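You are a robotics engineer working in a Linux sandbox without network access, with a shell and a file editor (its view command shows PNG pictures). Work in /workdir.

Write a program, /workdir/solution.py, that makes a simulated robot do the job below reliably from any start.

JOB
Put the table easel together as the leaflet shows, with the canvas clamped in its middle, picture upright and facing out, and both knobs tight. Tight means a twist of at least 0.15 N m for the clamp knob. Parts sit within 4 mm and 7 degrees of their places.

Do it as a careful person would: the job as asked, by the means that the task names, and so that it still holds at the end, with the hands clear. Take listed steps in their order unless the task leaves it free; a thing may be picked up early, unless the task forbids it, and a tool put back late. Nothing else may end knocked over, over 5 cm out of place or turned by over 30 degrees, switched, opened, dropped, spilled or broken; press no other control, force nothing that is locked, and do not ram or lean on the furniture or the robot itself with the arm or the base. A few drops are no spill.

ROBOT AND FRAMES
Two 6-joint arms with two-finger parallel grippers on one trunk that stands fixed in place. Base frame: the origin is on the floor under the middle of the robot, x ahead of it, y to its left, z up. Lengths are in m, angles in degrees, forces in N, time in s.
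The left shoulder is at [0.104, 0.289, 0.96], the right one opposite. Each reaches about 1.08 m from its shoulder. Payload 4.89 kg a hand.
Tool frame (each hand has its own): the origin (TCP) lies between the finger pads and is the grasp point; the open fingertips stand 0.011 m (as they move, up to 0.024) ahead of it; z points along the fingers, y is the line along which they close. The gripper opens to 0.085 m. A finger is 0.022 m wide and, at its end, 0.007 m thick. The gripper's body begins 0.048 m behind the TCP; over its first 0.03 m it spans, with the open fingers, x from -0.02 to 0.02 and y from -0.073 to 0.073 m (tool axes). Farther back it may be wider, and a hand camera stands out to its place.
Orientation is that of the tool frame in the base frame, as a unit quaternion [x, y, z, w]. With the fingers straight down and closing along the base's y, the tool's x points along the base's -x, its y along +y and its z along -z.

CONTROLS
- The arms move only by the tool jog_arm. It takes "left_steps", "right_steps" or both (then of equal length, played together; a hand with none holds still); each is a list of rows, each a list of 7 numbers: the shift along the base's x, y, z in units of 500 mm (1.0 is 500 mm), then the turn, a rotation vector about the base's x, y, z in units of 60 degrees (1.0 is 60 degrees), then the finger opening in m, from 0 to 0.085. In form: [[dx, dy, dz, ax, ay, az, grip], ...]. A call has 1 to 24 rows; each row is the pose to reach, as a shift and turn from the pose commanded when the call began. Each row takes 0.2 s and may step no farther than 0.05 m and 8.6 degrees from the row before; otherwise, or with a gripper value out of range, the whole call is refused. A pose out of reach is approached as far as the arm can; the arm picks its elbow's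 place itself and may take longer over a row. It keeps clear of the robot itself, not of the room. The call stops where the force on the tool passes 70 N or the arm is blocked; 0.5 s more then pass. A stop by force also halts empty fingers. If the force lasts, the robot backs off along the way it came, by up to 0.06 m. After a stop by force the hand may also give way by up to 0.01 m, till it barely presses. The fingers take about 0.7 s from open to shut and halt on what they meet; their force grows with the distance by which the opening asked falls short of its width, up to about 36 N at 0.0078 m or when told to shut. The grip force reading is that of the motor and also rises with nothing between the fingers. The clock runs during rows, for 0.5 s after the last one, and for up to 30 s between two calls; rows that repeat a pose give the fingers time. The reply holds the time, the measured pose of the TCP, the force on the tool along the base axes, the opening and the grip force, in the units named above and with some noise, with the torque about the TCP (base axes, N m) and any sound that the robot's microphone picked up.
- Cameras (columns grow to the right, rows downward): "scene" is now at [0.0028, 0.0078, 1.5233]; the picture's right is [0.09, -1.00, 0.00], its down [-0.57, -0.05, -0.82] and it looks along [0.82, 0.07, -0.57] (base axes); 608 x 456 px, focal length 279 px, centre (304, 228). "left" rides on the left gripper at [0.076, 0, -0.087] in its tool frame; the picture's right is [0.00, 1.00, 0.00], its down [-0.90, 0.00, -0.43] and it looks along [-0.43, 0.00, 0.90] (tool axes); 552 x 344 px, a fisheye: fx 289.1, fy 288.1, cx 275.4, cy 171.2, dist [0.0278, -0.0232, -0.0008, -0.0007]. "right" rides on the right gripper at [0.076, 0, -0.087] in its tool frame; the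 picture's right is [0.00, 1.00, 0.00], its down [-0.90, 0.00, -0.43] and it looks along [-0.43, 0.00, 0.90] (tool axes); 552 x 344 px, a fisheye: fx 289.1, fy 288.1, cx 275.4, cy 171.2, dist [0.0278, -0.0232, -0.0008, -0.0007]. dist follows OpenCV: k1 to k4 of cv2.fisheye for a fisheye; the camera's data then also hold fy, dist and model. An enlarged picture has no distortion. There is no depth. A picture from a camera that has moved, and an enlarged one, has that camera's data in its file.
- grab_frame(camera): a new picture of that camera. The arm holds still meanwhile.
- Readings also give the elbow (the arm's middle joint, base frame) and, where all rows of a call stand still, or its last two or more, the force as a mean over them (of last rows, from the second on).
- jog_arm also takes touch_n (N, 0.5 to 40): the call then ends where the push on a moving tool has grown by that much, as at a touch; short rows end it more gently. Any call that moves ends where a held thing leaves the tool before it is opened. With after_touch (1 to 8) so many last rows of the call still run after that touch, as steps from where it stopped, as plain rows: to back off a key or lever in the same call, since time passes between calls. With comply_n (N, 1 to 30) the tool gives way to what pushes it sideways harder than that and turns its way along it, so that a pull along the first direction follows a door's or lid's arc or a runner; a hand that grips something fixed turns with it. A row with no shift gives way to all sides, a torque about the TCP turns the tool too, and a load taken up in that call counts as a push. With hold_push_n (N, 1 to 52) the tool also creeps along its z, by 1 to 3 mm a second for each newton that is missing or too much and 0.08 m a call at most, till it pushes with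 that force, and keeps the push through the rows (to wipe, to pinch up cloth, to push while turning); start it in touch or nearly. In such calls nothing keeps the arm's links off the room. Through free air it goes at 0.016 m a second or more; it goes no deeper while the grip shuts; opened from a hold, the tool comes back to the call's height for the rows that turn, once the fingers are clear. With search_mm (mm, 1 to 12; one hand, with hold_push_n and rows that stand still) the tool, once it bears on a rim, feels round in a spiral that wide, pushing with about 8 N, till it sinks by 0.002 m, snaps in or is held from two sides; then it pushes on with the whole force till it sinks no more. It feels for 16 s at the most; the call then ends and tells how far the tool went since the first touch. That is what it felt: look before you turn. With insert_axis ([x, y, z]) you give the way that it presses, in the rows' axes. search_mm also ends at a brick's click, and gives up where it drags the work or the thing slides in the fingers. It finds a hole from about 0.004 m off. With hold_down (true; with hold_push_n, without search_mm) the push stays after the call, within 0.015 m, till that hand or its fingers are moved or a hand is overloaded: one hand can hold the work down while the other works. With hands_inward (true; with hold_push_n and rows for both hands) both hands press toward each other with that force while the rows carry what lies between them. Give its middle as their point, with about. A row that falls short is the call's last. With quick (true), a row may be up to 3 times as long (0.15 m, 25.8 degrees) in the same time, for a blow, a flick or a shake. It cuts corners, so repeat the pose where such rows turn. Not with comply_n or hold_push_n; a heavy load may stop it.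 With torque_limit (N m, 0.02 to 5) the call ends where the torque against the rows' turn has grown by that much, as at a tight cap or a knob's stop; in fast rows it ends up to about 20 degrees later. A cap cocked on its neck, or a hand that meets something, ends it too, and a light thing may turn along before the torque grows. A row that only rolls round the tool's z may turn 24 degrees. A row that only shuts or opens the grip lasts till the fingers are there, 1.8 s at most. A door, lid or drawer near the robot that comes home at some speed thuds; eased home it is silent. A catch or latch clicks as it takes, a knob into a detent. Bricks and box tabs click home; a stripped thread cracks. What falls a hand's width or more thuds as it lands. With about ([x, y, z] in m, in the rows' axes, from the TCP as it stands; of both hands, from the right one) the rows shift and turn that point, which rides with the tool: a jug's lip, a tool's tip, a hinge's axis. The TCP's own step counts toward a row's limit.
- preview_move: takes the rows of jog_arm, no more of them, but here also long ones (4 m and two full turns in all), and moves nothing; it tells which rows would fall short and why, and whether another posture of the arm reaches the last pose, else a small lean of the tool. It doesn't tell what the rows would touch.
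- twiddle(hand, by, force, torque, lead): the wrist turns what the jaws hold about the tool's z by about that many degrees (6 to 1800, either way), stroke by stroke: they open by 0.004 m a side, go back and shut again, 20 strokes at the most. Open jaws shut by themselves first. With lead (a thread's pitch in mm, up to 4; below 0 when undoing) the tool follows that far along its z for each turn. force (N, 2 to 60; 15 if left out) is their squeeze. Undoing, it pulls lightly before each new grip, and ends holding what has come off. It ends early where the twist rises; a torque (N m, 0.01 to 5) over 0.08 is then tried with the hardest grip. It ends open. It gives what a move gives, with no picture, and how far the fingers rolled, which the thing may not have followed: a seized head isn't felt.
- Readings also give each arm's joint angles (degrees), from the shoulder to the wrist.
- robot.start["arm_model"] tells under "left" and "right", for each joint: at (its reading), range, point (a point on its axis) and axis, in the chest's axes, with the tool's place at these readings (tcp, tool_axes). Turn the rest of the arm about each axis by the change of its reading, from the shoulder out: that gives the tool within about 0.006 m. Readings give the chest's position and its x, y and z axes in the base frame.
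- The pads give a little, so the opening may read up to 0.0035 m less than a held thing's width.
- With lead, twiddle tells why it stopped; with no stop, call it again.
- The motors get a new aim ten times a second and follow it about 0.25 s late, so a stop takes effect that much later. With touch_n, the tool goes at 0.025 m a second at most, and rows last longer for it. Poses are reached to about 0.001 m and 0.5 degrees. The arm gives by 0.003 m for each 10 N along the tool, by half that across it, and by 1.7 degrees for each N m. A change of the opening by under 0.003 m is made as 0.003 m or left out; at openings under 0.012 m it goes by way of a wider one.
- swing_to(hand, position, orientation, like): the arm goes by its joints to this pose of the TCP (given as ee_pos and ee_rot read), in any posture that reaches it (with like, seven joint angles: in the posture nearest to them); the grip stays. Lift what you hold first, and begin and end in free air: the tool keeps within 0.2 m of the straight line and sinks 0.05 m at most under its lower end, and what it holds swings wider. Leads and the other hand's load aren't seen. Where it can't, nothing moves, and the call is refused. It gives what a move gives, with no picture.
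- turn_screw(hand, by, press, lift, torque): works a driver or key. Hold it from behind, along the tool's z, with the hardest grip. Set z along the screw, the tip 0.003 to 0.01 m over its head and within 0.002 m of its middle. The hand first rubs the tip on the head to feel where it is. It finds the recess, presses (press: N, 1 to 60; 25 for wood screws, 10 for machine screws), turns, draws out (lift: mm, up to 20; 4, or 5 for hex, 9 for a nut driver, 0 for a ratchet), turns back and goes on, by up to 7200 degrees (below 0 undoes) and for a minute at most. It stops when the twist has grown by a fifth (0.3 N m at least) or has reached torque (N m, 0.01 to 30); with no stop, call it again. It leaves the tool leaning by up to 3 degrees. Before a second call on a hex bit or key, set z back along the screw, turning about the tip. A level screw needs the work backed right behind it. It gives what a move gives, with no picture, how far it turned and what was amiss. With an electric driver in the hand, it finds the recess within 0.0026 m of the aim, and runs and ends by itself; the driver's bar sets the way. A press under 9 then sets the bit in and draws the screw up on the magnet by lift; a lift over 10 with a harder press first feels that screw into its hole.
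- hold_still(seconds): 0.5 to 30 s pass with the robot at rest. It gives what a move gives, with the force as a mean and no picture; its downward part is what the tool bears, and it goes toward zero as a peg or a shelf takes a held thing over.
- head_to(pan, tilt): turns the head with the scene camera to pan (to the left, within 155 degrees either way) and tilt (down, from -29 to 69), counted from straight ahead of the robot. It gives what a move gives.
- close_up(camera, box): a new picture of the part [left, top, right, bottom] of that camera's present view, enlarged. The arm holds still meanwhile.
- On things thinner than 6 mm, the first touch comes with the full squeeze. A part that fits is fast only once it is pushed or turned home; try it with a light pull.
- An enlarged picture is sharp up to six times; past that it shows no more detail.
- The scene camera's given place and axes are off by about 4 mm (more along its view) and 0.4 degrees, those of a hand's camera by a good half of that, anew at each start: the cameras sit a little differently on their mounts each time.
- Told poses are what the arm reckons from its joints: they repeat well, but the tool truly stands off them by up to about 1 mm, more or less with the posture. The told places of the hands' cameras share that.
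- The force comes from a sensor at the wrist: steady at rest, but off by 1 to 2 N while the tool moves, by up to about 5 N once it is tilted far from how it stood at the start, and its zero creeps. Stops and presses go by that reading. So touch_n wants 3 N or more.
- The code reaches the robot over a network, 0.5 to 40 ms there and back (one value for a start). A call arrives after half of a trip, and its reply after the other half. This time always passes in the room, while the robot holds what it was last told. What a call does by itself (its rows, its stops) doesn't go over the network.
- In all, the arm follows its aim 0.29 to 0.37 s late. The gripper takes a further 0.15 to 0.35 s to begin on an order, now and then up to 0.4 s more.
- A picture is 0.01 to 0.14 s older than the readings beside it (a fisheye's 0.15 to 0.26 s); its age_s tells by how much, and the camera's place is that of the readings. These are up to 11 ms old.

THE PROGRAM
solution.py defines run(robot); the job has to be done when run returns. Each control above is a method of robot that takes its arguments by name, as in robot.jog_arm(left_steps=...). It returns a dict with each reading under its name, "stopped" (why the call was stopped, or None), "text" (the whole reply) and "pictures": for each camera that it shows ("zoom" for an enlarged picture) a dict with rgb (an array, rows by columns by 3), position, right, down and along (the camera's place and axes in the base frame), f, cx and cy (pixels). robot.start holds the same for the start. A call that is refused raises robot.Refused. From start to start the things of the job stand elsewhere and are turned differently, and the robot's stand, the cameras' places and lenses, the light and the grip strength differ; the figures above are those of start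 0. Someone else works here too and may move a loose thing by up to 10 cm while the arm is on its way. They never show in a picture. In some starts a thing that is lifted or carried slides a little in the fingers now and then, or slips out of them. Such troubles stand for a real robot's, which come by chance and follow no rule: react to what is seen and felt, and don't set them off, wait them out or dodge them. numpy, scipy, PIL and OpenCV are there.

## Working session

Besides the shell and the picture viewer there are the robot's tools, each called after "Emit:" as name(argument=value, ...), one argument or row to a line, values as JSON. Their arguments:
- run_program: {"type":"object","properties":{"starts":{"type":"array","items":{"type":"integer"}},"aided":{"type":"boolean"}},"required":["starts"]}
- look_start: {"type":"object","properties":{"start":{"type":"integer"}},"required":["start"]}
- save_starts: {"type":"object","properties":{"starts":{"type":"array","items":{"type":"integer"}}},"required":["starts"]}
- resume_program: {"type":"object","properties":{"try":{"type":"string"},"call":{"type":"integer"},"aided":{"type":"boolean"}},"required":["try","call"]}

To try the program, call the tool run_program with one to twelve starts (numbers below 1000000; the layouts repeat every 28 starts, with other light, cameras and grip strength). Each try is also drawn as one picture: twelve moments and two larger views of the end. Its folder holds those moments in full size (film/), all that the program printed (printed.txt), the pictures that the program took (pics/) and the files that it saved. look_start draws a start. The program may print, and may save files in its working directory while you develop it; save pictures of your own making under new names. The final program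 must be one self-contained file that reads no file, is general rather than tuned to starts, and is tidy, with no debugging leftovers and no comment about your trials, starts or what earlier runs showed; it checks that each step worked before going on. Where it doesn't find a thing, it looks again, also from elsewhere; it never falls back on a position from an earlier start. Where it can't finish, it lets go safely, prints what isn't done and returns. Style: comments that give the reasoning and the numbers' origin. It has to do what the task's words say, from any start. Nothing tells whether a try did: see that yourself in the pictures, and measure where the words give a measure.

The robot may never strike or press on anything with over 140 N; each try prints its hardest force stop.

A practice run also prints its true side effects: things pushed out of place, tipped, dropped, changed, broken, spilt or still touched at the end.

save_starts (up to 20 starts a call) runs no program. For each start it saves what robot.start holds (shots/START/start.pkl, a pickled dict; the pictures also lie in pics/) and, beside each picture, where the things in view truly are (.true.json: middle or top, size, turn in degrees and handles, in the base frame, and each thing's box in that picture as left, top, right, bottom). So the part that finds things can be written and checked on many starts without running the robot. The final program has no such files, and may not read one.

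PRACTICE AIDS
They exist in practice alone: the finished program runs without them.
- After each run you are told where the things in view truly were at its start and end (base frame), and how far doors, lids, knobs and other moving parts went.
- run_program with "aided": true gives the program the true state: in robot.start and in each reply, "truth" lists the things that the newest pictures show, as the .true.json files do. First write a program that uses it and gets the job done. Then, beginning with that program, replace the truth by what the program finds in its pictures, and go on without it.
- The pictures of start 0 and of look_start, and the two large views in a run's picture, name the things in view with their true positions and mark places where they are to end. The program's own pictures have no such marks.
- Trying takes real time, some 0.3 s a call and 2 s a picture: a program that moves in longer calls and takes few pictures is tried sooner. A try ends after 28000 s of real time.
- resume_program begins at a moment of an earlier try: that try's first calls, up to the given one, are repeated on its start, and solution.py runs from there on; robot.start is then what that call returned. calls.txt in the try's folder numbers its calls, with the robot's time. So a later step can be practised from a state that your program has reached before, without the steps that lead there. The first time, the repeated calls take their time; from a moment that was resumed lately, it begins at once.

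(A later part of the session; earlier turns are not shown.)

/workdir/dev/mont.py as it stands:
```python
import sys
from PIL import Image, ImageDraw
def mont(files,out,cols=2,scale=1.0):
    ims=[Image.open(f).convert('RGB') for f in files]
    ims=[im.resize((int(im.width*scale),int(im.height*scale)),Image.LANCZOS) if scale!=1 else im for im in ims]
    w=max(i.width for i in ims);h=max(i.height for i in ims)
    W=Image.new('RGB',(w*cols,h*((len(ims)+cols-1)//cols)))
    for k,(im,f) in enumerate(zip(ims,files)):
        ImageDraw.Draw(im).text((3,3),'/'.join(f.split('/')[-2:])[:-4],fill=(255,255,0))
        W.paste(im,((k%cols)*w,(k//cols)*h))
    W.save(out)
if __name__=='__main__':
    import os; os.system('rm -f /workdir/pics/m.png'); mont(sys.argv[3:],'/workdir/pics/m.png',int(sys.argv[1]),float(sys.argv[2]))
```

Emit:
run_program(
  starts=[5,6,11,14,15,24,25,27],
  aided=true,
)

```text
start 5: the program ran to its end; ended at 60 s after 32 calls; force stops 0; side effects: none; picture: runs/014_start5/film.png
truly, at the start (base frame, m): easel upright middle [0.785, 0.356, 0.757], turned -90.0 degrees; ledge peg middle [0.665, 0.201, 0.768], turned -90.0 degrees; easel upright middle [0.785, 0.296, 0.757], turned -90.0 degrees; ledge peg middle [0.665, 0.101, 0.768], turned -90.0 degrees; easel ledge middle [0.755, 0.427, 0.753], turned 0.0 degrees; painted canvas middle [0.895, -0.129, 0.807], turned -90.0 degrees; easel top rail middle [0.755, 0.516, 0.748], turned 0.0 degrees; rinsing cup middle [0.769, -0.234, 0.763], turned 58.0 degrees; clamp knob middle [0.799, -0.052, 0.75], turned -15.0 degrees; clamp knob middle [0.631, -0.068, 0.75], turned 165.0 degrees; manikin hand middle [0.755, -0.334, 0.764], turned -90.0 degrees; manikin forearm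 middle [0.755, -0.399, 0.77], turned -90.0 degrees; manikin waist middle [0.673, -0.429, 0.751], turned -90.0 degrees; manikin hips middle [0.855, -0.324, 0.777], turned -90.0 degrees; manikin upper arm middle [0.755, -0.464, 0.776], turned -90.0 degrees; manikin thigh middle [0.855, -0.401, 0.788], turned -90.0 degrees
truly, at the end (base frame, m): easel upright middle [0.785, 0.356, 0.757], turned -90.0 degrees; ledge peg middle [0.665, 0.201, 0.768], turned -90.0 degrees; easel upright middle [0.785, 0.296, 0.757], turned -90.0 degrees; ledge peg middle [0.665, 0.101, 0.768], turned -90.0 degrees; easel ledge middle [0.755, 0.427, 0.753], turned 0.0 degrees; painted canvas middle [0.895, -0.129, 0.807], turned -90.0 degrees; easel top rail middle [0.755, 0.516, 0.748], turned 0.0 degrees; rinsing cup middle [0.769, -0.234, 0.763], turned 58.0 degrees; clamp knob middle [0.799, -0.052, 0.75], turned -15.0 degrees; clamp knob middle [0.631, -0.068, 0.75], turned 165.0 degrees; manikin waist middle [0.673, -0.429, 0.751], turned -90.0 degrees; manikin upper arm middle [0.755, -0.464, 0.776], turned -90.0 degrees; manikin forearm middle [0.755, -0.399, 0.77], turned -90.0 degrees
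[7s c6] board [783.61 152.66 735.6 ] r[ 0.34 -0.04  0.17]
[60s c32] board [785.32 151.63 742.07] r[0.12 0.05 0.03]
[60s c32] scene [-2.95 -2.09 -2.47] r[ 0.22  0.22 -0.02]
[60s c32] right [-0.75 -1.34  1.93] r[ 0.12 -0.07  0.02]
[60s c32] left [ 0.39 -2.03  3.1 ] r[-0.05 -0.26 -0.21]
[60s c32] 002_left_c8 588 [0.74 0.   0.87 0.9  0.   0.   0.7  0.   0.93]
[60s c32] 003_left_c10 562 [0.84 0.78 0.89 0.87 0.   0.85 0.86 0.   0.  ]
[60s c32] 004_left_c12 552 [0.88 0.88 0.   0.   0.8  0.76 0.   0.69 0.  ]
[60s c32] 005_left_c14 599 [0.84 0.85 0.86 0.   0.79 0.65 0.   0.   0.  ]
[60s c32] 006_right_c17 532 [0.85 0.86 0.92 0.89 0.   0.   0.   0.   0.  ]
[60s c32] 007_right_c19 532 [0.85 0.88 0.95 0.91 0.77 0.85 0.91 0.   0.  ]
[60s c32] 008_right_c22 393 [0.74 0.73 0.   0.   0.89 0.   0.   0.7  0.  ]
[60s c32] 009_right_c25 485 [0.85 0.87 0.   0.   0.   0.   0.   0.79 0.  ]
[60s c32] 010_right_c28 359 [0.72 0.76 0.8  0.68 0.   0.   0.   0.88 0.  ]
[60s c32] 011_scene_c30 1190 [0.82 0.82 0.   0.   0.84 0.   0.   0.8  0.  ]
[60s c32] 012_scene_c31 1255 [0.82 0.79 0.91 0.89 0.84 0.85 0.89 0.73 0.  ]
[60s c32] 013_scene_c32 1327 [0.77 0.81 0.91 0.89 0.   0.86 0.86 0.   0.92]
[60s c32] saved state.pkl
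[60s c32] {'jog_arm': 42.24698042869568, 'head_to': 0.7650730609893799, 'hold_still': 1.0449137687683105, 'grab_frame': 1.2035646438598633, 'close_up': 18.648948192596436} 99.24838852882385 18.321578268

start 6: the program ran to its end; ended at 65 s after 33 calls; force stops 0; side effects: none; picture: runs/014_start6/film.png
truly, at the start (base frame, m): easel upright middle [0.835, 0.306, 0.757], turned -90.0 degrees; ledge peg middle [0.715, 0.151, 0.768], turned -90.0 degrees; easel upright middle [0.835, 0.246, 0.757], turned -90.0 degrees; ledge peg middle [0.715, 0.051, 0.768], turned -90.0 degrees; easel ledge middle [0.805, 0.377, 0.753], turned 0.0 degrees; painted canvas middle [0.945, -0.179, 0.807], turned -90.0 degrees; canvas clamp middle [1.005, -0.133, 0.745], turned -93.0 degrees; easel top rail middle [0.805, 0.466, 0.748], turned 0.0 degrees; rinsing cup middle [0.789, -0.056, 0.763], turned 94.0 degrees; clamp knob middle [0.775, -0.125, 0.75], turned 30.0 degrees; clamp knob middle [0.684, -0.143, 0.75], turned -19.0 degrees; manikin hand middle [0.805, -0.384, 0.764], turned -90.0 degrees; manikin waist middle [0.723, -0.479, 0.751], turned -90.0 degrees; manikin forearm middle [0.805, -0.449, 0.77], turned -90.0 degrees; manikin hips middle [0.905, -0.374, 0.777], turned -90.0 degrees; manikin upper arm middle [0.805, -0.514, 0.776], turned -90.0 degrees
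truly, at the end (base frame, m): easel upright middle [0.835, 0.306, 0.757], turned -90.0 degrees; ledge peg middle [0.715, 0.151, 0.768], turned -90.0 degrees; easel upright middle [0.835, 0.246, 0.757], turned -90.0 degrees; ledge peg middle [0.715, 0.051, 0.768], turned -90.0 degrees; easel ledge middle [0.805, 0.377, 0.753], turned 0.0 degrees; painted canvas middle [0.945, -0.179, 0.807], turned -90.0 degrees; canvas clamp middle [1.005, -0.133, 0.745], turned -93.0 degrees; easel top rail middle [0.805, 0.466, 0.748], turned 0.0 degrees; rinsing cup middle [0.789, -0.056, 0.763], turned 94.0 degrees; clamp knob middle [0.775, -0.125, 0.75], turned 30.0 degrees; clamp knob middle [0.684, -0.143, 0.75], turned -19.0 degrees; manikin waist middle [0.723, -0.479, 0.751], turned -90.0 degrees
[7s c6] board [828.01 110.33 737.89] r[0.19 0.02 0.37]
[64s c33] board [834.58 101.18 742.18] r[ 0.02  0.07 -0.05]
[64s c33] scene [ 2.06 -4.24  1.24] r[0.14 0.41 0.18]
[64s c33] right [ 1.26  1.43 -2.24] r[ 0.09 -0.22 -0.02]
[64s c33] left [ 1.23 -1.85  0.73] r[-0.03  0.23  0.23]
[64s c33] 002_left_c8 585 [0.7  0.   0.96 0.88 0.   0.   0.73 0.   0.95]
[64s c33] 003_left_c10 566 [0.87 0.8  0.9  0.86 0.   0.84 0.68 0.   0.  ]
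[64s c33] 004_left_c12 558 [0.82 0.9  0.   0.   0.81 0.8  0.   0.75 0.  ]
[64s c33] 005_left_c14 601 [0.88 0.86 0.88 0.   0.88 0.84 0.   0.   0.  ]
[64s c33] 006_right_c17 533 [0.84 0.86 0.91 0.93 0.82 0.92 0.94 0.   0.  ]
[64s c33] 007_right_c19 528 [0.83 0.91 0.95 0.94 0.79 0.84 0.81 0.   0.  ]
[64s c33] 008_right_c22 377 [0.8  0.72 0.   0.   0.85 0.   0.   0.79 0.  ]
[64s c33] 009_right_c25 484 [0.88 0.82 0.   0.   0.   0.   0.   0.78 0.  ]
[64s c33] 010_right_c28 373 [0.74 0.81 0.   0.   0.   0.   0.   0.81 0.  ]
[64s c33] 011_scene_c31 1255 [0.85 0.86 0.   0.   0.86 0.   0.   0.82 0.  ]
[64s c33] 012_scene_c32 1311 [0.82 0.81 0.93 0.92 0.87 0.87 0.89 0.72 0.  ]
[64s c33] 013_scene_c33 1389 [0.8  0.79 0.92 0.92 0.   0.87 0.88 0.   0.94]
[64s c33] saved state.pkl
[64s c33] {'jog_arm': 49.200249910354614, 'head_to': 1.090590476989746, 'hold_still': 1.0470237731933594, 'grab_frame': 1.0592155456542969, 'close_up': 17.48114562034607} 104.2181887626648 18.549492343

start 11: the program ran to its end; ended at 64 s after 33 calls; force stops 0; side effects: none; picture: runs/014_start11/film.png
truly, at the start (base frame, m): easel upright middle [0.785, 0.306, 0.757], turned -90.0 degrees; ledge peg middle [0.665, 0.151, 0.768], turned -90.0 degrees; easel upright middle [0.785, 0.246, 0.757], turned -90.0 degrees; ledge peg middle [0.665, 0.051, 0.768], turned -90.0 degrees; easel ledge middle [0.755, 0.377, 0.753], turned 0.0 degrees; painted canvas middle [0.895, -0.179, 0.807], turned -90.0 degrees; easel top rail middle [0.755, 0.466, 0.748], turned 0.0 degrees; rinsing cup middle [0.657, -0.294, 0.763], turned -20.0 degrees; clamp knob middle [0.803, -0.053, 0.75], turned -36.0 degrees; clamp knob middle [0.667, -0.18, 0.75], turned -74.0 degrees; manikin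 hand middle [0.755, -0.384, 0.764], turned -90.0 degrees; manikin waist middle [0.673, -0.479, 0.751], turned -90.0 degrees; manikin forearm middle [0.755, -0.449, 0.77], turned -90.0 degrees; manikin hips middle [0.855, -0.374, 0.777], turned -90.0 degrees; manikin upper arm middle [0.755, -0.514, 0.776], turned -90.0 degrees; manikin thigh middle [0.855, -0.451, 0.788], turned -90.0 degrees
truly, at the end (base frame, m): easel upright middle [0.785, 0.306, 0.757], turned -90.0 degrees; ledge peg middle [0.665, 0.151, 0.768], turned -90.0 degrees; easel upright middle [0.785, 0.246, 0.757], turned -90.0 degrees; ledge peg middle [0.665, 0.051, 0.768], turned -90.0 degrees; easel ledge middle [0.755, 0.377, 0.753], turned 0.0 degrees; painted canvas middle [0.895, -0.179, 0.807], turned -90.0 degrees; canvas clamp middle [0.981, -0.199, 0.744], turned 81.0 degrees; easel top rail middle [0.755, 0.466, 0.748], turned 0.0 degrees; rinsing cup middle [0.657, -0.294, 0.763], turned -20.0 degrees; clamp knob middle [0.803, -0.053, 0.75], turned -36.0 degrees; clamp knob middle [0.667, -0.18, 0.75], turned -74.0 degrees; manikin waist middle [0.673, -0.479, 0.751], turned -90.0 degrees; manikin upper arm middle [0.755, -0.514, 0.776], turned -90.0 degrees; manikin forearm middle [0.755, -0.449, 0.77], turned -90.0 degrees; manikin hand middle [0.755, -0.384, 0.764], turned -90.0 degrees
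[7s c6] board [788.7   90.38 747.53] r[-0.33 -0.27 -0.33]
[64s c33] board [787.3   91.5  746.78] r[-0.42 -0.07 -0.13]
[64s c33] scene [ 0.71 -1.35 -0.17] r[-0.13 -0.11 -0.18]
[64s c33] right [-0.82 -0.3  -5.62] r[ 0.12 -0.13  0.12]
[64s c33] left [-9.38  1.28  0.46] r[-0.3  -0.33 -0.05]
[64s c33] 002_left_c8 588 [0.76 0.   0.94 0.94 0.   0.   0.83 0.   0.93]
[64s c33] 003_left_c10 561 [0.29 0.26 0.41 0.09 0.   0.39 0.33 0.   0.  ]
[64s c33] 004_left_c12 556 [0.15 0.15 0.   0.   0.12 0.1  0.   0.5  0.  ]
[64s c33] 005_left_c14 599 [0.89 0.88 0.76 0.   0.   0.   0.   0.   0.  ]
[64s c33] 006_right_c17 530 [0.79 0.84 0.86 0.85 0.   0.   0.95 0.   0.  ]
[64s c33] 007_right_c19 533 [0.2  0.22 0.91 0.78 0.12 0.14 0.27 0.   0.  ]
[64s c33] 008_right_c22 379 [0.53 0.53 0.   0.   0.4  0.   0.   0.51 0.  ]
[64s c33] 009_right_c25 486 [0.26 0.16 0.   0.   0.   0.   0.   0.09 0.  ]
[64s c33] 010_right_c28 373 [0.57 0.55 0.   0.   0.   0.   0.   0.57 0.  ]
[64s c33] 011_scene_c31 1194 [0.89 0.93 0.   0.   0.91 0.   0.   0.81 0.  ]
[64s c33] 012_scene_c32 1271 [0.84 0.92 0.95 0.95 0.93 0.92 0.94 0.68 0.  ]
[64s c33] 013_scene_c33 1346 [0.76 0.96 0.94 0.94 0.   0.92 0.92 0.   0.97]
[64s c33] saved state.pkl
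[64s c33] {'jog_arm': 43.734142780303955, 'head_to': 0.8425538539886475, 'hold_still': 0.966245174407959, 'grab_frame': 1.217494010925293, 'close_up': 17.500476837158203} 100.85633063316345 18.206470261

start 14: the program ran to its end; ended at 62 s after 32 calls; force stops 0; side effects: none; picture: runs/014_start14/film.png
truly, at the start (base frame, m): easel upright middle [0.785, 0.356, 0.757], turned -90.0 degrees; ledge peg middle [0.665, 0.201, 0.768], turned -90.0 degrees; easel upright middle [0.785, 0.296, 0.757], turned -90.0 degrees; ledge peg middle [0.665, 0.101, 0.768], turned -90.0 degrees; easel ledge middle [0.755, 0.427, 0.753], turned 0.0 degrees; painted canvas middle [0.895, -0.129, 0.807], turned -90.0 degrees; canvas clamp middle [0.83, -0.12, 0.753], turned 91.0 degrees; easel top rail middle [0.755, 0.516, 0.748], turned 0.0 degrees; rinsing cup middle [0.993, -0.025, 0.75], turned -84.0 degrees; clamp knob middle [0.734, -0.245, 0.75], turned 27.0 degrees; clamp knob middle [0.682, -0.255, 0.75], turned -45.0 degrees; manikin hand middle [0.755, -0.334, 0.764], turned -90.0 degrees; manikin waist middle [0.673, -0.429, 0.751], turned -90.0 degrees; manikin forearm middle [0.755, -0.399, 0.77], turned -90.0 degrees; manikin hips middle [0.855, -0.324, 0.777], turned -90.0 degrees; manikin upper arm middle [0.755, -0.464, 0.776], turned -90.0 degrees
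truly, at the end (base frame, m): easel upright middle [0.785, 0.356, 0.757], turned -90.0 degrees; ledge peg middle [0.665, 0.201, 0.768], turned -90.0 degrees; easel upright middle [0.785, 0.296, 0.757], turned -90.0 degrees; ledge peg middle [0.665, 0.101, 0.768], turned -90.0 degrees; easel ledge middle [0.755, 0.427, 0.753], turned 0.0 degrees; painted canvas middle [0.895, -0.129, 0.807], turned -90.0 degrees; canvas clamp middle [0.83, -0.12, 0.753], turned 91.0 degrees; easel top rail middle [0.755, 0.516, 0.748], turned 0.0 degrees; rinsing cup middle [0.993, -0.025, 0.75], turned -84.0 degrees; clamp knob middle [0.734, -0.245, 0.75], turned 27.0 degrees; clamp knob middle [0.682, -0.255, 0.75], turned -45.0 degrees; manikin waist middle [0.673, -0.429, 0.751], turned -90.0 degrees; manikin upper arm middle [0.755, -0.464, 0.776], turned -90.0 degrees; manikin forearm middle [0.755, -0.399, 0.77], turned -90.0 degrees
[7s c6] board [787.21 156.2  745.  ] r[ 0.23 -0.21  0.25]
[62s c32] board [785.39 150.77 741.66] r[0.02 0.06 0.05]
[62s c32] scene [-1.73  1.22  0.72] r[-0.15  0.34  0.02]
[62s c32] right [ 0.12 -0.13  1.03] r[ 0.04 -0.17 -0.02]
[62s c32] left [-2.93  1.68 -2.01] r[0.12 0.03 0.12]
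[62s c32] 002_left_c8 587 [0.75 0.   0.95 0.95 0.   0.   0.76 0.   0.95]
[62s c32] 003_left_c10 565 [0.86 0.84 0.92 0.92 0.   0.89 0.9  0.   0.  ]
[62s c32] 004_left_c12 556 [0.88 0.92 0.   0.   0.84 0.81 0.   0.76 0.  ]
[62s c32] 005_left_c14 600 [0.86 0.88 0.91 0.   0.86 0.89 0.   0.   0.  ]
[62s c32] 006_right_c17 533 [0.81 0.85 0.87 0.91 0.   0.   0.96 0.   0.  ]
[62s c32] 007_right_c19 527 [0.84 0.9  0.94 0.89 0.71 0.84 0.87 0.   0.  ]
[62s c32] 008_right_c22 392 [0.75 0.88 0.   0.   0.86 0.   0.   0.69 0.  ]
[62s c32] 009_right_c25 485 [0.68 0.84 0.   0.   0.   0.   0.   0.25 0.  ]
[62s c32] 010_right_c28 357 [0.72 0.73 0.77 0.66 0.   0.   0.   0.89 0.  ]
[62s c32] 011_scene_c30 1192 [0.81 0.9  0.   0.   0.93 0.   0.   0.84 0.  ]
[62s c32] 012_scene_c31 1259 [0.84 0.92 0.95 0.95 0.91 0.94 0.93 0.73 0.  ]
[62s c32] 013_scene_c32 1318 [0.8  0.96 0.95 0.94 0.   0.92 0.91 0.   0.96]
[62s c32] saved state.pkl
[62s c32] {'jog_arm': 41.43818235397339, 'head_to': 1.0428063869476318, 'hold_still': 0.6078517436981201, 'grab_frame': 1.3006680011749268, 'close_up': 18.05349564552307} 98.84042024612427 18.527937251

start 15: the program ran to its end; ended at 63 s after 32 calls; force stops 0; side effects: none; picture: runs/014_start15/film.png
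truly, at the start (base frame, m): easel upright middle [0.785, 0.356, 0.757], turned -90.0 degrees; ledge peg middle [0.665, 0.201, 0.768], turned -90.0 degrees; easel upright middle [0.785, 0.296, 0.757], turned -90.0 degrees; ledge peg middle [0.665, 0.101, 0.768], turned -90.0 degrees; easel ledge middle [0.755, 0.427, 0.753], turned 0.0 degrees; painted canvas middle [0.895, -0.129, 0.807], turned -90.0 degrees; canvas clamp middle [0.747, -0.153, 0.75], turned 94.0 degrees; easel top rail middle [0.755, 0.516, 0.748], turned 0.0 degrees; rinsing cup middle [0.661, -0.228, 0.763], turned 127.0 degrees; clamp knob middle [0.663, -0.161, 0.75], turned 142.0 degrees; clamp knob middle [0.958, -0.08, 0.743], turned 50.0 degrees; manikin hand middle [0.755, -0.334, 0.764], turned -90.0 degrees; manikin waist middle [0.673, -0.429, 0.751], turned -90.0 degrees; manikin forearm middle [0.755, -0.399, 0.77], turned -90.0 degrees; manikin hips middle [0.855, -0.324, 0.777], turned -90.0 degrees; easel parts board middle [0.785, 0.151, 0.75], turned -90.0 degrees
truly, at the end (base frame, m): easel upright middle [0.785, 0.356, 0.757], turned -90.0 degrees; ledge peg middle [0.665, 0.201, 0.768], turned -90.0 degrees; easel upright middle [0.785, 0.296, 0.757], turned -90.0 degrees; ledge peg middle [0.665, 0.101, 0.768], turned -90.0 degrees; easel ledge middle [0.755, 0.427, 0.753], turned 0.0 degrees; painted canvas middle [0.895, -0.129, 0.807], turned -90.0 degrees; canvas clamp middle [0.747, -0.153, 0.75], turned 94.0 degrees; easel top rail middle [0.755, 0.516, 0.748], turned 0.0 degrees; rinsing cup middle [0.661, -0.228, 0.763], turned 127.0 degrees; clamp knob middle [0.663, -0.161, 0.75], turned 142.0 degrees; clamp knob middle [0.958, -0.08, 0.743], turned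 50.0 degrees; manikin waist middle [0.673, -0.429, 0.751], turned -90.0 degrees; manikin upper arm middle [0.755, -0.464, 0.776], turned -90.0 degrees; manikin forearm middle [0.755, -0.399, 0.77], turned -90.0 degrees
[7s c6] board [787.68 153.35 742.86] r[ 0.14 -0.17  0.06]
[63s c32] board [784.86 150.15 742.31] r[ 0.05  0.03 -0.1 ]
[63s c32] scene [-1.14  2.14 -1.99] r[-0.01  0.2   0.08]
[63s c32] right [ 1.24 -0.2   4.2 ] r[ 0.   -0.35  0.51]
[63s c32] left [-1.13 -0.81  0.69] r[-0.05  0.06 -0.04]
[63s c32] 002_left_c8 585 [0.81 0.   0.94 0.94 0.   0.   0.8  0.   0.96]
[63s c32] 003_left_c10 565 [0.86 0.88 0.93 0.92 0.   0.89 0.88 0.   0.  ]
[63s c32] 004_left_c12 558 [0.94 0.92 0.   0.   0.87 0.81 0.   0.81 0.  ]
[63s c32] 005_left_c14 600 [0.86 0.9  0.92 0.   0.9  0.   0.   0.   0.  ]
[63s c32] 006_right_c17 532 [0.81 0.85 0.85 0.89 0.   0.   0.89 0.   0.  ]
[63s c32] 007_right_c19 533 [0.85 0.9  0.91 0.87 0.73 0.8  0.82 0.   0.  ]
[63s c32] 008_right_c22 392 [0.72 0.86 0.   0.   0.88 0.   0.   0.67 0.  ]
[63s c32] 009_right_c25 486 [0.84 0.86 0.   0.   0.   0.   0.   0.7  0.  ]
[63s c32] 010_right_c28 357 [0.81 0.7  0.79 0.66 0.   0.   0.   0.89 0.  ]
[63s c32] 011_scene_c30 1201 [0.87 0.88 0.   0.   0.91 0.   0.   0.81 0.  ]
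[63s c32] 012_scene_c31 1281 [0.86 0.88 0.94 0.93 0.89 0.91 0.91 0.69 0.  ]
[63s c32] 013_scene_c32 1345 [0.78 0.91 0.93 0.93 0.   0.9  0.88 0.   0.94]
[63s c32] saved state.pkl
[63s c32] {'jog_arm': 43.71410799026489, 'head_to': 1.1472210884094238, 'hold_still': 0.7339966297149658, 'grab_frame': 1.161656141281128, 'close_up': 18.491556644439697} 101.70363664627075 18.471940651

start 24: the program ran to its end; ended at 64 s after 33 calls; force stops 0; side effects: none; picture: runs/014_start24/film.png
truly, at the start (base frame, m): easel upright middle [0.785, 0.306, 0.757], turned -90.0 degrees; ledge peg middle [0.665, 0.151, 0.768], turned -90.0 degrees; easel upright middle [0.785, 0.246, 0.757], turned -90.0 degrees; ledge peg middle [0.665, 0.051, 0.768], turned -90.0 degrees; easel ledge middle [0.755, 0.377, 0.753], turned 0.0 degrees; painted canvas middle [0.895, -0.179, 0.807], turned -90.0 degrees; canvas clamp middle [0.783, -0.117, 0.753], turned 161.0 degrees; easel top rail middle [0.755, 0.466, 0.748], turned 0.0 degrees; rinsing cup middle [0.844, -0.269, 0.763], turned 116.0 degrees; clamp knob middle [0.967, -0.098, 0.738], turned 133.0 degrees; clamp knob middle [0.614, -0.184, 0.74], turned 8.0 degrees; easel base middle [0.822, 0.101, 0.776], turned -90.0 degrees; easel parts board middle [0.785, 0.101, 0.75], turned -90.0 degrees
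truly, at the end (base frame, m): easel upright middle [0.785, 0.306, 0.757], turned -90.0 degrees; ledge peg middle [0.665, 0.151, 0.768], turned -90.0 degrees; easel upright middle [0.785, 0.246, 0.757], turned -90.0 degrees; ledge peg middle [0.665, 0.051, 0.768], turned -90.0 degrees; easel ledge middle [0.755, 0.377, 0.753], turned 0.0 degrees; painted canvas middle [0.895, -0.179, 0.807], turned -90.0 degrees; canvas clamp middle [0.783, -0.117, 0.753], turned 161.0 degrees; easel top rail middle [0.755, 0.466, 0.748], turned 0.0 degrees; rinsing cup middle [0.844, -0.269, 0.763], turned 116.0 degrees; clamp knob middle [0.967, -0.098, 0.738], turned 133.0 degrees; clamp knob middle [0.614, -0.184, 0.74], turned 8.0 degrees; manikin waist middle [0.673, -0.479, 0.751], turned -90.0 degrees; manikin upper arm middle [0.755, -0.514, 0.776], turned -90.0 degrees; manikin forearm middle [0.755, -0.449, 0.77], turned -90.0 degrees; manikin hand middle [0.755, -0.384, 0.764], turned -90.0 degrees
[7s c6] board [791.41 101.08 748.03] r[-0.16 -0.41  0.22]
[64s c33] board [786.46 102.05 742.03] r[ 0.03 -0.11  0.12]
[64s c33] scene [0.54 1.99 0.62] r[-0.28 -0.12  0.24]
[64s c33] right [ 0.03 -0.9  -1.6 ] r[-0.13 -0.01 -0.01]
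[64s c33] left [ 0.7  -1.87 -1.42] r[-0.19  0.36 -0.03]
[64s c33] 002_left_c8 588 [0.59 0.   0.87 0.89 0.   0.   0.7  0.   0.9 ]
[64s c33] 003_left_c10 561 [0.81 0.7  0.87 0.86 0.98 0.82 0.77 0.   0.  ]
[64s c33] 004_left_c12 555 [0.86 0.87 0.   0.   0.77 0.73 0.   0.75 0.  ]
[64s c33] 005_left_c14 601 [0.78 0.82 0.86 0.   0.   0.   0.   0.   0.  ]
[64s c33] 006_right_c17 528 [0.7  0.88 0.96 0.97 0.   0.   0.97 0.   0.  ]
[64s c33] 007_right_c19 533 [0.85 0.9  0.98 0.94 0.78 0.89 0.9  0.   0.  ]
[64s c33] 008_right_c22 379 [0.79 0.88 0.   0.   0.75 0.   0.   0.83 0.  ]
[64s c33] 009_right_c25 485 [0.79 0.88 0.   0.   0.   0.   0.   0.81 0.  ]
[64s c33] 010_right_c28 372 [0.84 0.74 0.   0.   0.   0.   0.   0.87 0.  ]
[64s c33] 011_scene_c31 1184 [0.84 0.94 0.   0.   0.9  0.   0.   0.84 0.  ]
[64s c33] 012_scene_c32 1254 [0.85 0.94 0.93 0.94 0.92 0.92 0.94 0.75 0.  ]
[64s c33] 013_scene_c33 1316 [0.82 0.96 0.93 0.94 0.   0.93 0.92 0.   0.96]
[64s c33] saved state.pkl
[64s c33] {'jog_arm': 45.1435284614563, 'head_to': 1.1598443984985352, 'hold_still': 0.9202127456665039, 'grab_frame': 1.0890212059020996, 'close_up': 17.05851697921753} 100.26795482635498 17.52963022

start 25: the program ran to its end; ended at 65 s after 33 calls; force stops 0; side effects: none; picture: runs/014_start25/film.png
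truly, at the start (base frame, m): easel upright middle [0.785, 0.306, 0.757], turned -90.0 degrees; ledge peg middle [0.665, 0.151, 0.768], turned -90.0 degrees; easel upright middle [0.785, 0.246, 0.757], turned -90.0 degrees; ledge peg middle [0.665, 0.051, 0.768], turned -90.0 degrees; easel ledge middle [0.755, 0.377, 0.753], turned 0.0 degrees; painted canvas middle [0.895, -0.179, 0.807], turned -90.0 degrees; canvas clamp middle [0.81, -0.062, 0.75], turned -179.0 degrees; easel top rail middle [0.755, 0.466, 0.748], turned 0.0 degrees; rinsing cup middle [0.965, -0.162, 0.756], turned -35.0 degrees; clamp knob middle [0.7, -0.23, 0.75], turned -12.0 degrees; clamp knob middle [0.722, -0.133, 0.75], turned -107.0 degrees
truly, at the end (base frame, m): easel upright middle [0.785, 0.306, 0.757], turned -90.0 degrees; ledge peg middle [0.665, 0.151, 0.768], turned -90.0 degrees; easel upright middle [0.785, 0.246, 0.757], turned -90.0 degrees; ledge peg middle [0.665, 0.051, 0.768], turned -90.0 degrees; easel ledge middle [0.755, 0.377, 0.753], turned 0.0 degrees; painted canvas middle [0.895, -0.179, 0.807], turned -90.0 degrees; canvas clamp middle [0.81, -0.062, 0.75], turned -179.0 degrees; easel top rail middle [0.755, 0.466, 0.748], turned 0.0 degrees; rinsing cup middle [0.965, -0.162, 0.756], turned -35.0 degrees; clamp knob middle [0.7, -0.23, 0.75], turned -12.0 degrees; clamp knob middle [0.722, -0.133, 0.75], turned -107.0 degrees; manikin waist middle [0.673, -0.479, 0.751], turned -90.0 degrees; manikin upper arm middle [0.755, -0.514, 0.776], turned -90.0 degrees; manikin forearm middle [0.755, -0.449, 0.77], turned -90.0 degrees; manikin hand middle [0.755, -0.384, 0.764], turned -90.0 degrees
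[8s c6] board [786.1  102.46 741.23] r[ 0.4   0.07 -0.34]
[65s c33] board [784.62 101.19 742.77] r[ 0.06  0.02 -0.13]
[65s c33] scene [-0.79 -1.73 -2.6 ] r[-0.11  0.07 -0.4 ]
[65s c33] right [-1.    0.08  1.99] r[0.02 0.03 0.28]
[65s c33] left [-2.03  0.72  0.92] r[0.16 0.24 0.3 ]
[65s c33] 002_left_c8 591 [0.68 0.   0.91 0.91 0.   0.   0.76 0.   0.95]
[65s c33] 003_left_c10 565 [0.87 0.8  0.89 0.88 0.   0.83 0.74 0.   0.  ]
[65s c33] 004_left_c12 558 [0.89 0.9  0.   0.   0.83 0.78 0.   0.72 0.  ]
[65s c33] 005_left_c14 602 [0.84 0.85 0.87 0.   0.82 0.   0.   0.   0.  ]
[65s c33] 006_right_c17 532 [0.73 0.83 0.85 0.88 0.   0.   0.   0.   0.  ]
[65s c33] 007_right_c19 531 [0.84 0.86 0.9  0.87 0.74 0.82 0.82 0.   0.  ]
[65s c33] 008_right_c22 379 [0.64 0.77 0.   0.   0.85 0.   0.   0.73 0.  ]
[65s c33] 009_right_c25 484 [0.83 0.83 0.   0.   0.   0.   0.   0.72 0.  ]
[65s c33] 010_right_c28 373 [0.73 0.73 0.   0.   0.   0.   0.   0.88 0.  ]
[65s c33] 011_scene_c31 1173 [0.84 0.89 0.   0.   0.87 0.   0.   0.85 0.  ]
[65s c33] 012_scene_c32 1237 [0.82 0.85 0.91 0.91 0.88 0.87 0.88 0.79 0.  ]
[65s c33] 013_scene_c33 1309 [0.77 0.85 0.91 0.91 0.   0.84 0.87 0.   0.92]
[65s c33] saved state.pkl
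[65s c33] {'jog_arm': 48.14411950111389, 'head_to': 1.291426181793213, 'hold_still': 0.8020696640014648, 'grab_frame': 1.0570895671844482, 'close_up': 17.996407985687256} 102.24917602539062 17.950556794

start 27: the program ran to its end; ended at 65 s after 33 calls; force stops 0; side effects: none; picture: runs/014_start27/film.png
truly, at the start (base frame, m): easel upright middle [0.835, 0.306, 0.757], turned -90.0 degrees; ledge peg middle [0.715, 0.151, 0.768], turned -90.0 degrees; easel upright middle [0.835, 0.246, 0.757], turned -90.0 degrees; ledge peg middle [0.715, 0.051, 0.768], turned -90.0 degrees; easel ledge middle [0.805, 0.377, 0.753], turned 0.0 degrees; painted canvas middle [0.945, -0.179, 0.807], turned -90.0 degrees; canvas clamp middle [0.772, -0.065, 0.75], turned -165.0 degrees; easel top rail middle [0.805, 0.466, 0.748], turned 0.0 degrees; clamp knob middle [0.761, -0.268, 0.75], turned -85.0 degrees; clamp knob middle [0.893, -0.098, 0.75], turned -37.0 degrees
truly, at the end (base frame, m): easel upright middle [0.835, 0.306, 0.757], turned -90.0 degrees; ledge peg middle [0.715, 0.151, 0.768], turned -90.0 degrees; easel upright middle [0.835, 0.246, 0.757], turned -90.0 degrees; ledge peg middle [0.715, 0.051, 0.768], turned -90.0 degrees; easel ledge middle [0.805, 0.377, 0.753], turned 0.0 degrees; painted canvas middle [0.945, -0.179, 0.807], turned -90.0 degrees; canvas clamp middle [0.772, -0.065, 0.75], turned -165.0 degrees; easel top rail middle [0.805, 0.466, 0.748], turned 0.0 degrees; rinsing cup middle [1.051, -0.229, 0.75], turned 88.0 degrees; clamp knob middle [0.761, -0.268, 0.75], turned -85.0 degrees; clamp knob middle [0.893, -0.098, 0.75], turned -37.0 degrees; manikin waist middle [0.723, -0.479, 0.751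], turned -90.0 degrees
[8s c6] board [837.73  99.97 742.4 ] r[-0.02 -0.13  0.04]
[65s c33] board [836.22 101.22 742.46] r[ 0.01 -0.12  0.03]
[65s c33] scene [-0.1  -0.41 -1.33] r[-0.05 -0.08  0.04]
[65s c33] right [-0.35  3.46 -1.15] r[-0.22  0.05 -0.23]
[65s c33] left [-0.25  0.76  1.15] r[0.05 0.05 0.2 ]
[65s c33] 002_left_c8 584 [0.49 0.   0.9  0.89 0.   0.   0.68 0.   0.89]
[65s c33] 003_left_c10 566 [0.83 0.72 0.88 0.87 0.   0.83 0.72 0.   0.  ]
[65s c33] 004_left_c12 558 [0.88 0.87 0.   0.   0.8  0.75 0.   0.73 0.  ]
[65s c33] 005_left_c14 601 [0.85 0.81 0.83 0.   0.73 0.   0.   0.   0.  ]
[65s c33] 006_right_c17 532 [0.87 0.88 0.93 0.95 0.   0.   0.9  0.   0.  ]
[65s c33] 007_right_c19 530 [0.87 0.88 0.98 0.91 0.81 0.9  0.94 0.   0.  ]
[65s c33] 008_right_c22 377 [0.85 0.85 0.   0.   0.8  0.   0.   0.71 0.  ]
[65s c33] 009_right_c25 485 [0.91 0.9  0.   0.   0.   0.   0.   0.76 0.  ]
[65s c33] 010_right_c28 371 [0.83 0.8  0.   0.   0.   0.   0.   0.9  0.  ]
[65s c33] 011_scene_c31 1267 [0.85 0.87 0.   0.   0.86 0.   0.   0.78 0.  ]
[65s c33] 012_scene_c32 1330 [0.81 0.84 0.9  0.9  0.86 0.89 0.87 0.75 0.  ]
[65s c33] 013_scene_c33 1414 [0.78 0.89 0.89 0.9  0.   0.88 0.85 0.   0.92]
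[65s c33] saved state.pkl
[65s c33] {'jog_arm': 48.19949817657471, 'head_to': 1.1167585849761963, 'hold_still': 1.0045692920684814, 'grab_frame': 1.0865590572357178, 'close_up': 19.152095794677734} 102.29136562347412 17.80941485
```

```bash
cd /workdir/runs; for d in $(ls | tail -8); do echo $d; tail -2 $d/printed.txt | cut -c1-300; done
```

```text
014_start11
[64s c33] saved state.pkl
[64s c33] {'jog_arm': 43.734142780303955, 'head_to': 0.8425538539886475, 'hold_still': 0.966245174407959, 'grab_frame': 1.217494010925293, 'close_up': 17.500476837158203} 100.85633063316345 18.206470261
014_start14
[62s c32] saved state.pkl
[62s c32] {'jog_arm': 41.43818235397339, 'head_to': 1.0428063869476318, 'hold_still': 0.6078517436981201, 'grab_frame': 1.3006680011749268, 'close_up': 18.05349564552307} 98.84042024612427 18.527937251
014_start15
[63s c32] saved state.pkl
[63s c32] {'jog_arm': 43.71410799026489, 'head_to': 1.1472210884094238, 'hold_still': 0.7339966297149658, 'grab_frame': 1.161656141281128, 'close_up': 18.491556644439697} 101.70363664627075 18.471940651
014_start24
[64s c33] saved state.pkl
[64s c33] {'jog_arm': 45.1435284614563, 'head_to': 1.1598443984985352, 'hold_still': 0.9202127456665039, 'grab_frame': 1.0890212059020996, 'close_up': 17.05851697921753} 100.26795482635498 17.52963022
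014_start25
[65s c33] saved state.pkl
[65s c33] {'jog_arm': 48.14411950111389, 'head_to': 1.291426181793213, 'hold_still': 0.8020696640014648, 'grab_frame': 1.0570895671844482, 'close_up': 17.996407985687256} 102.24917602539062 17.950556794
014_start27
[65s c33] saved state.pkl
[65s c33] {'jog_arm': 48.19949817657471, 'head_to': 1.1167585849761963, 'hold_still': 1.0045692920684814, 'grab_frame': 1.0865590572357178, 'close_up': 19.152095794677734} 102.29136562347412 17.80941485
014_start5
[60s c32] saved state.pkl
[60s c32] {'jog_arm': 42.24698042869568, 'head_to': 0.7650730609893799, 'hold_still': 1.0449137687683105, 'grab_frame': 1.2035646438598633, 'close_up': 18.648948192596436} 99.24838852882385 18.321578268
014_start6
[64s c33] saved state.pkl
[64s c33] {'jog_arm': 49.200249910354614, 'head_to': 1.090590476989746, 'hold_still': 1.0470237731933594, 'grab_frame': 1.0592155456542969, 'close_up': 17.48114562034607} 104.2181887626648 18.549492343
```

```bash
cd /workdir/runs; python3 /workdir/dev/mont.py 4 0.62 $(for s in 5 14 24 27; do ls 014_start$s/pics/*zoom.png | sed -n '8,11p'; done)
```

```text
(no output)
```

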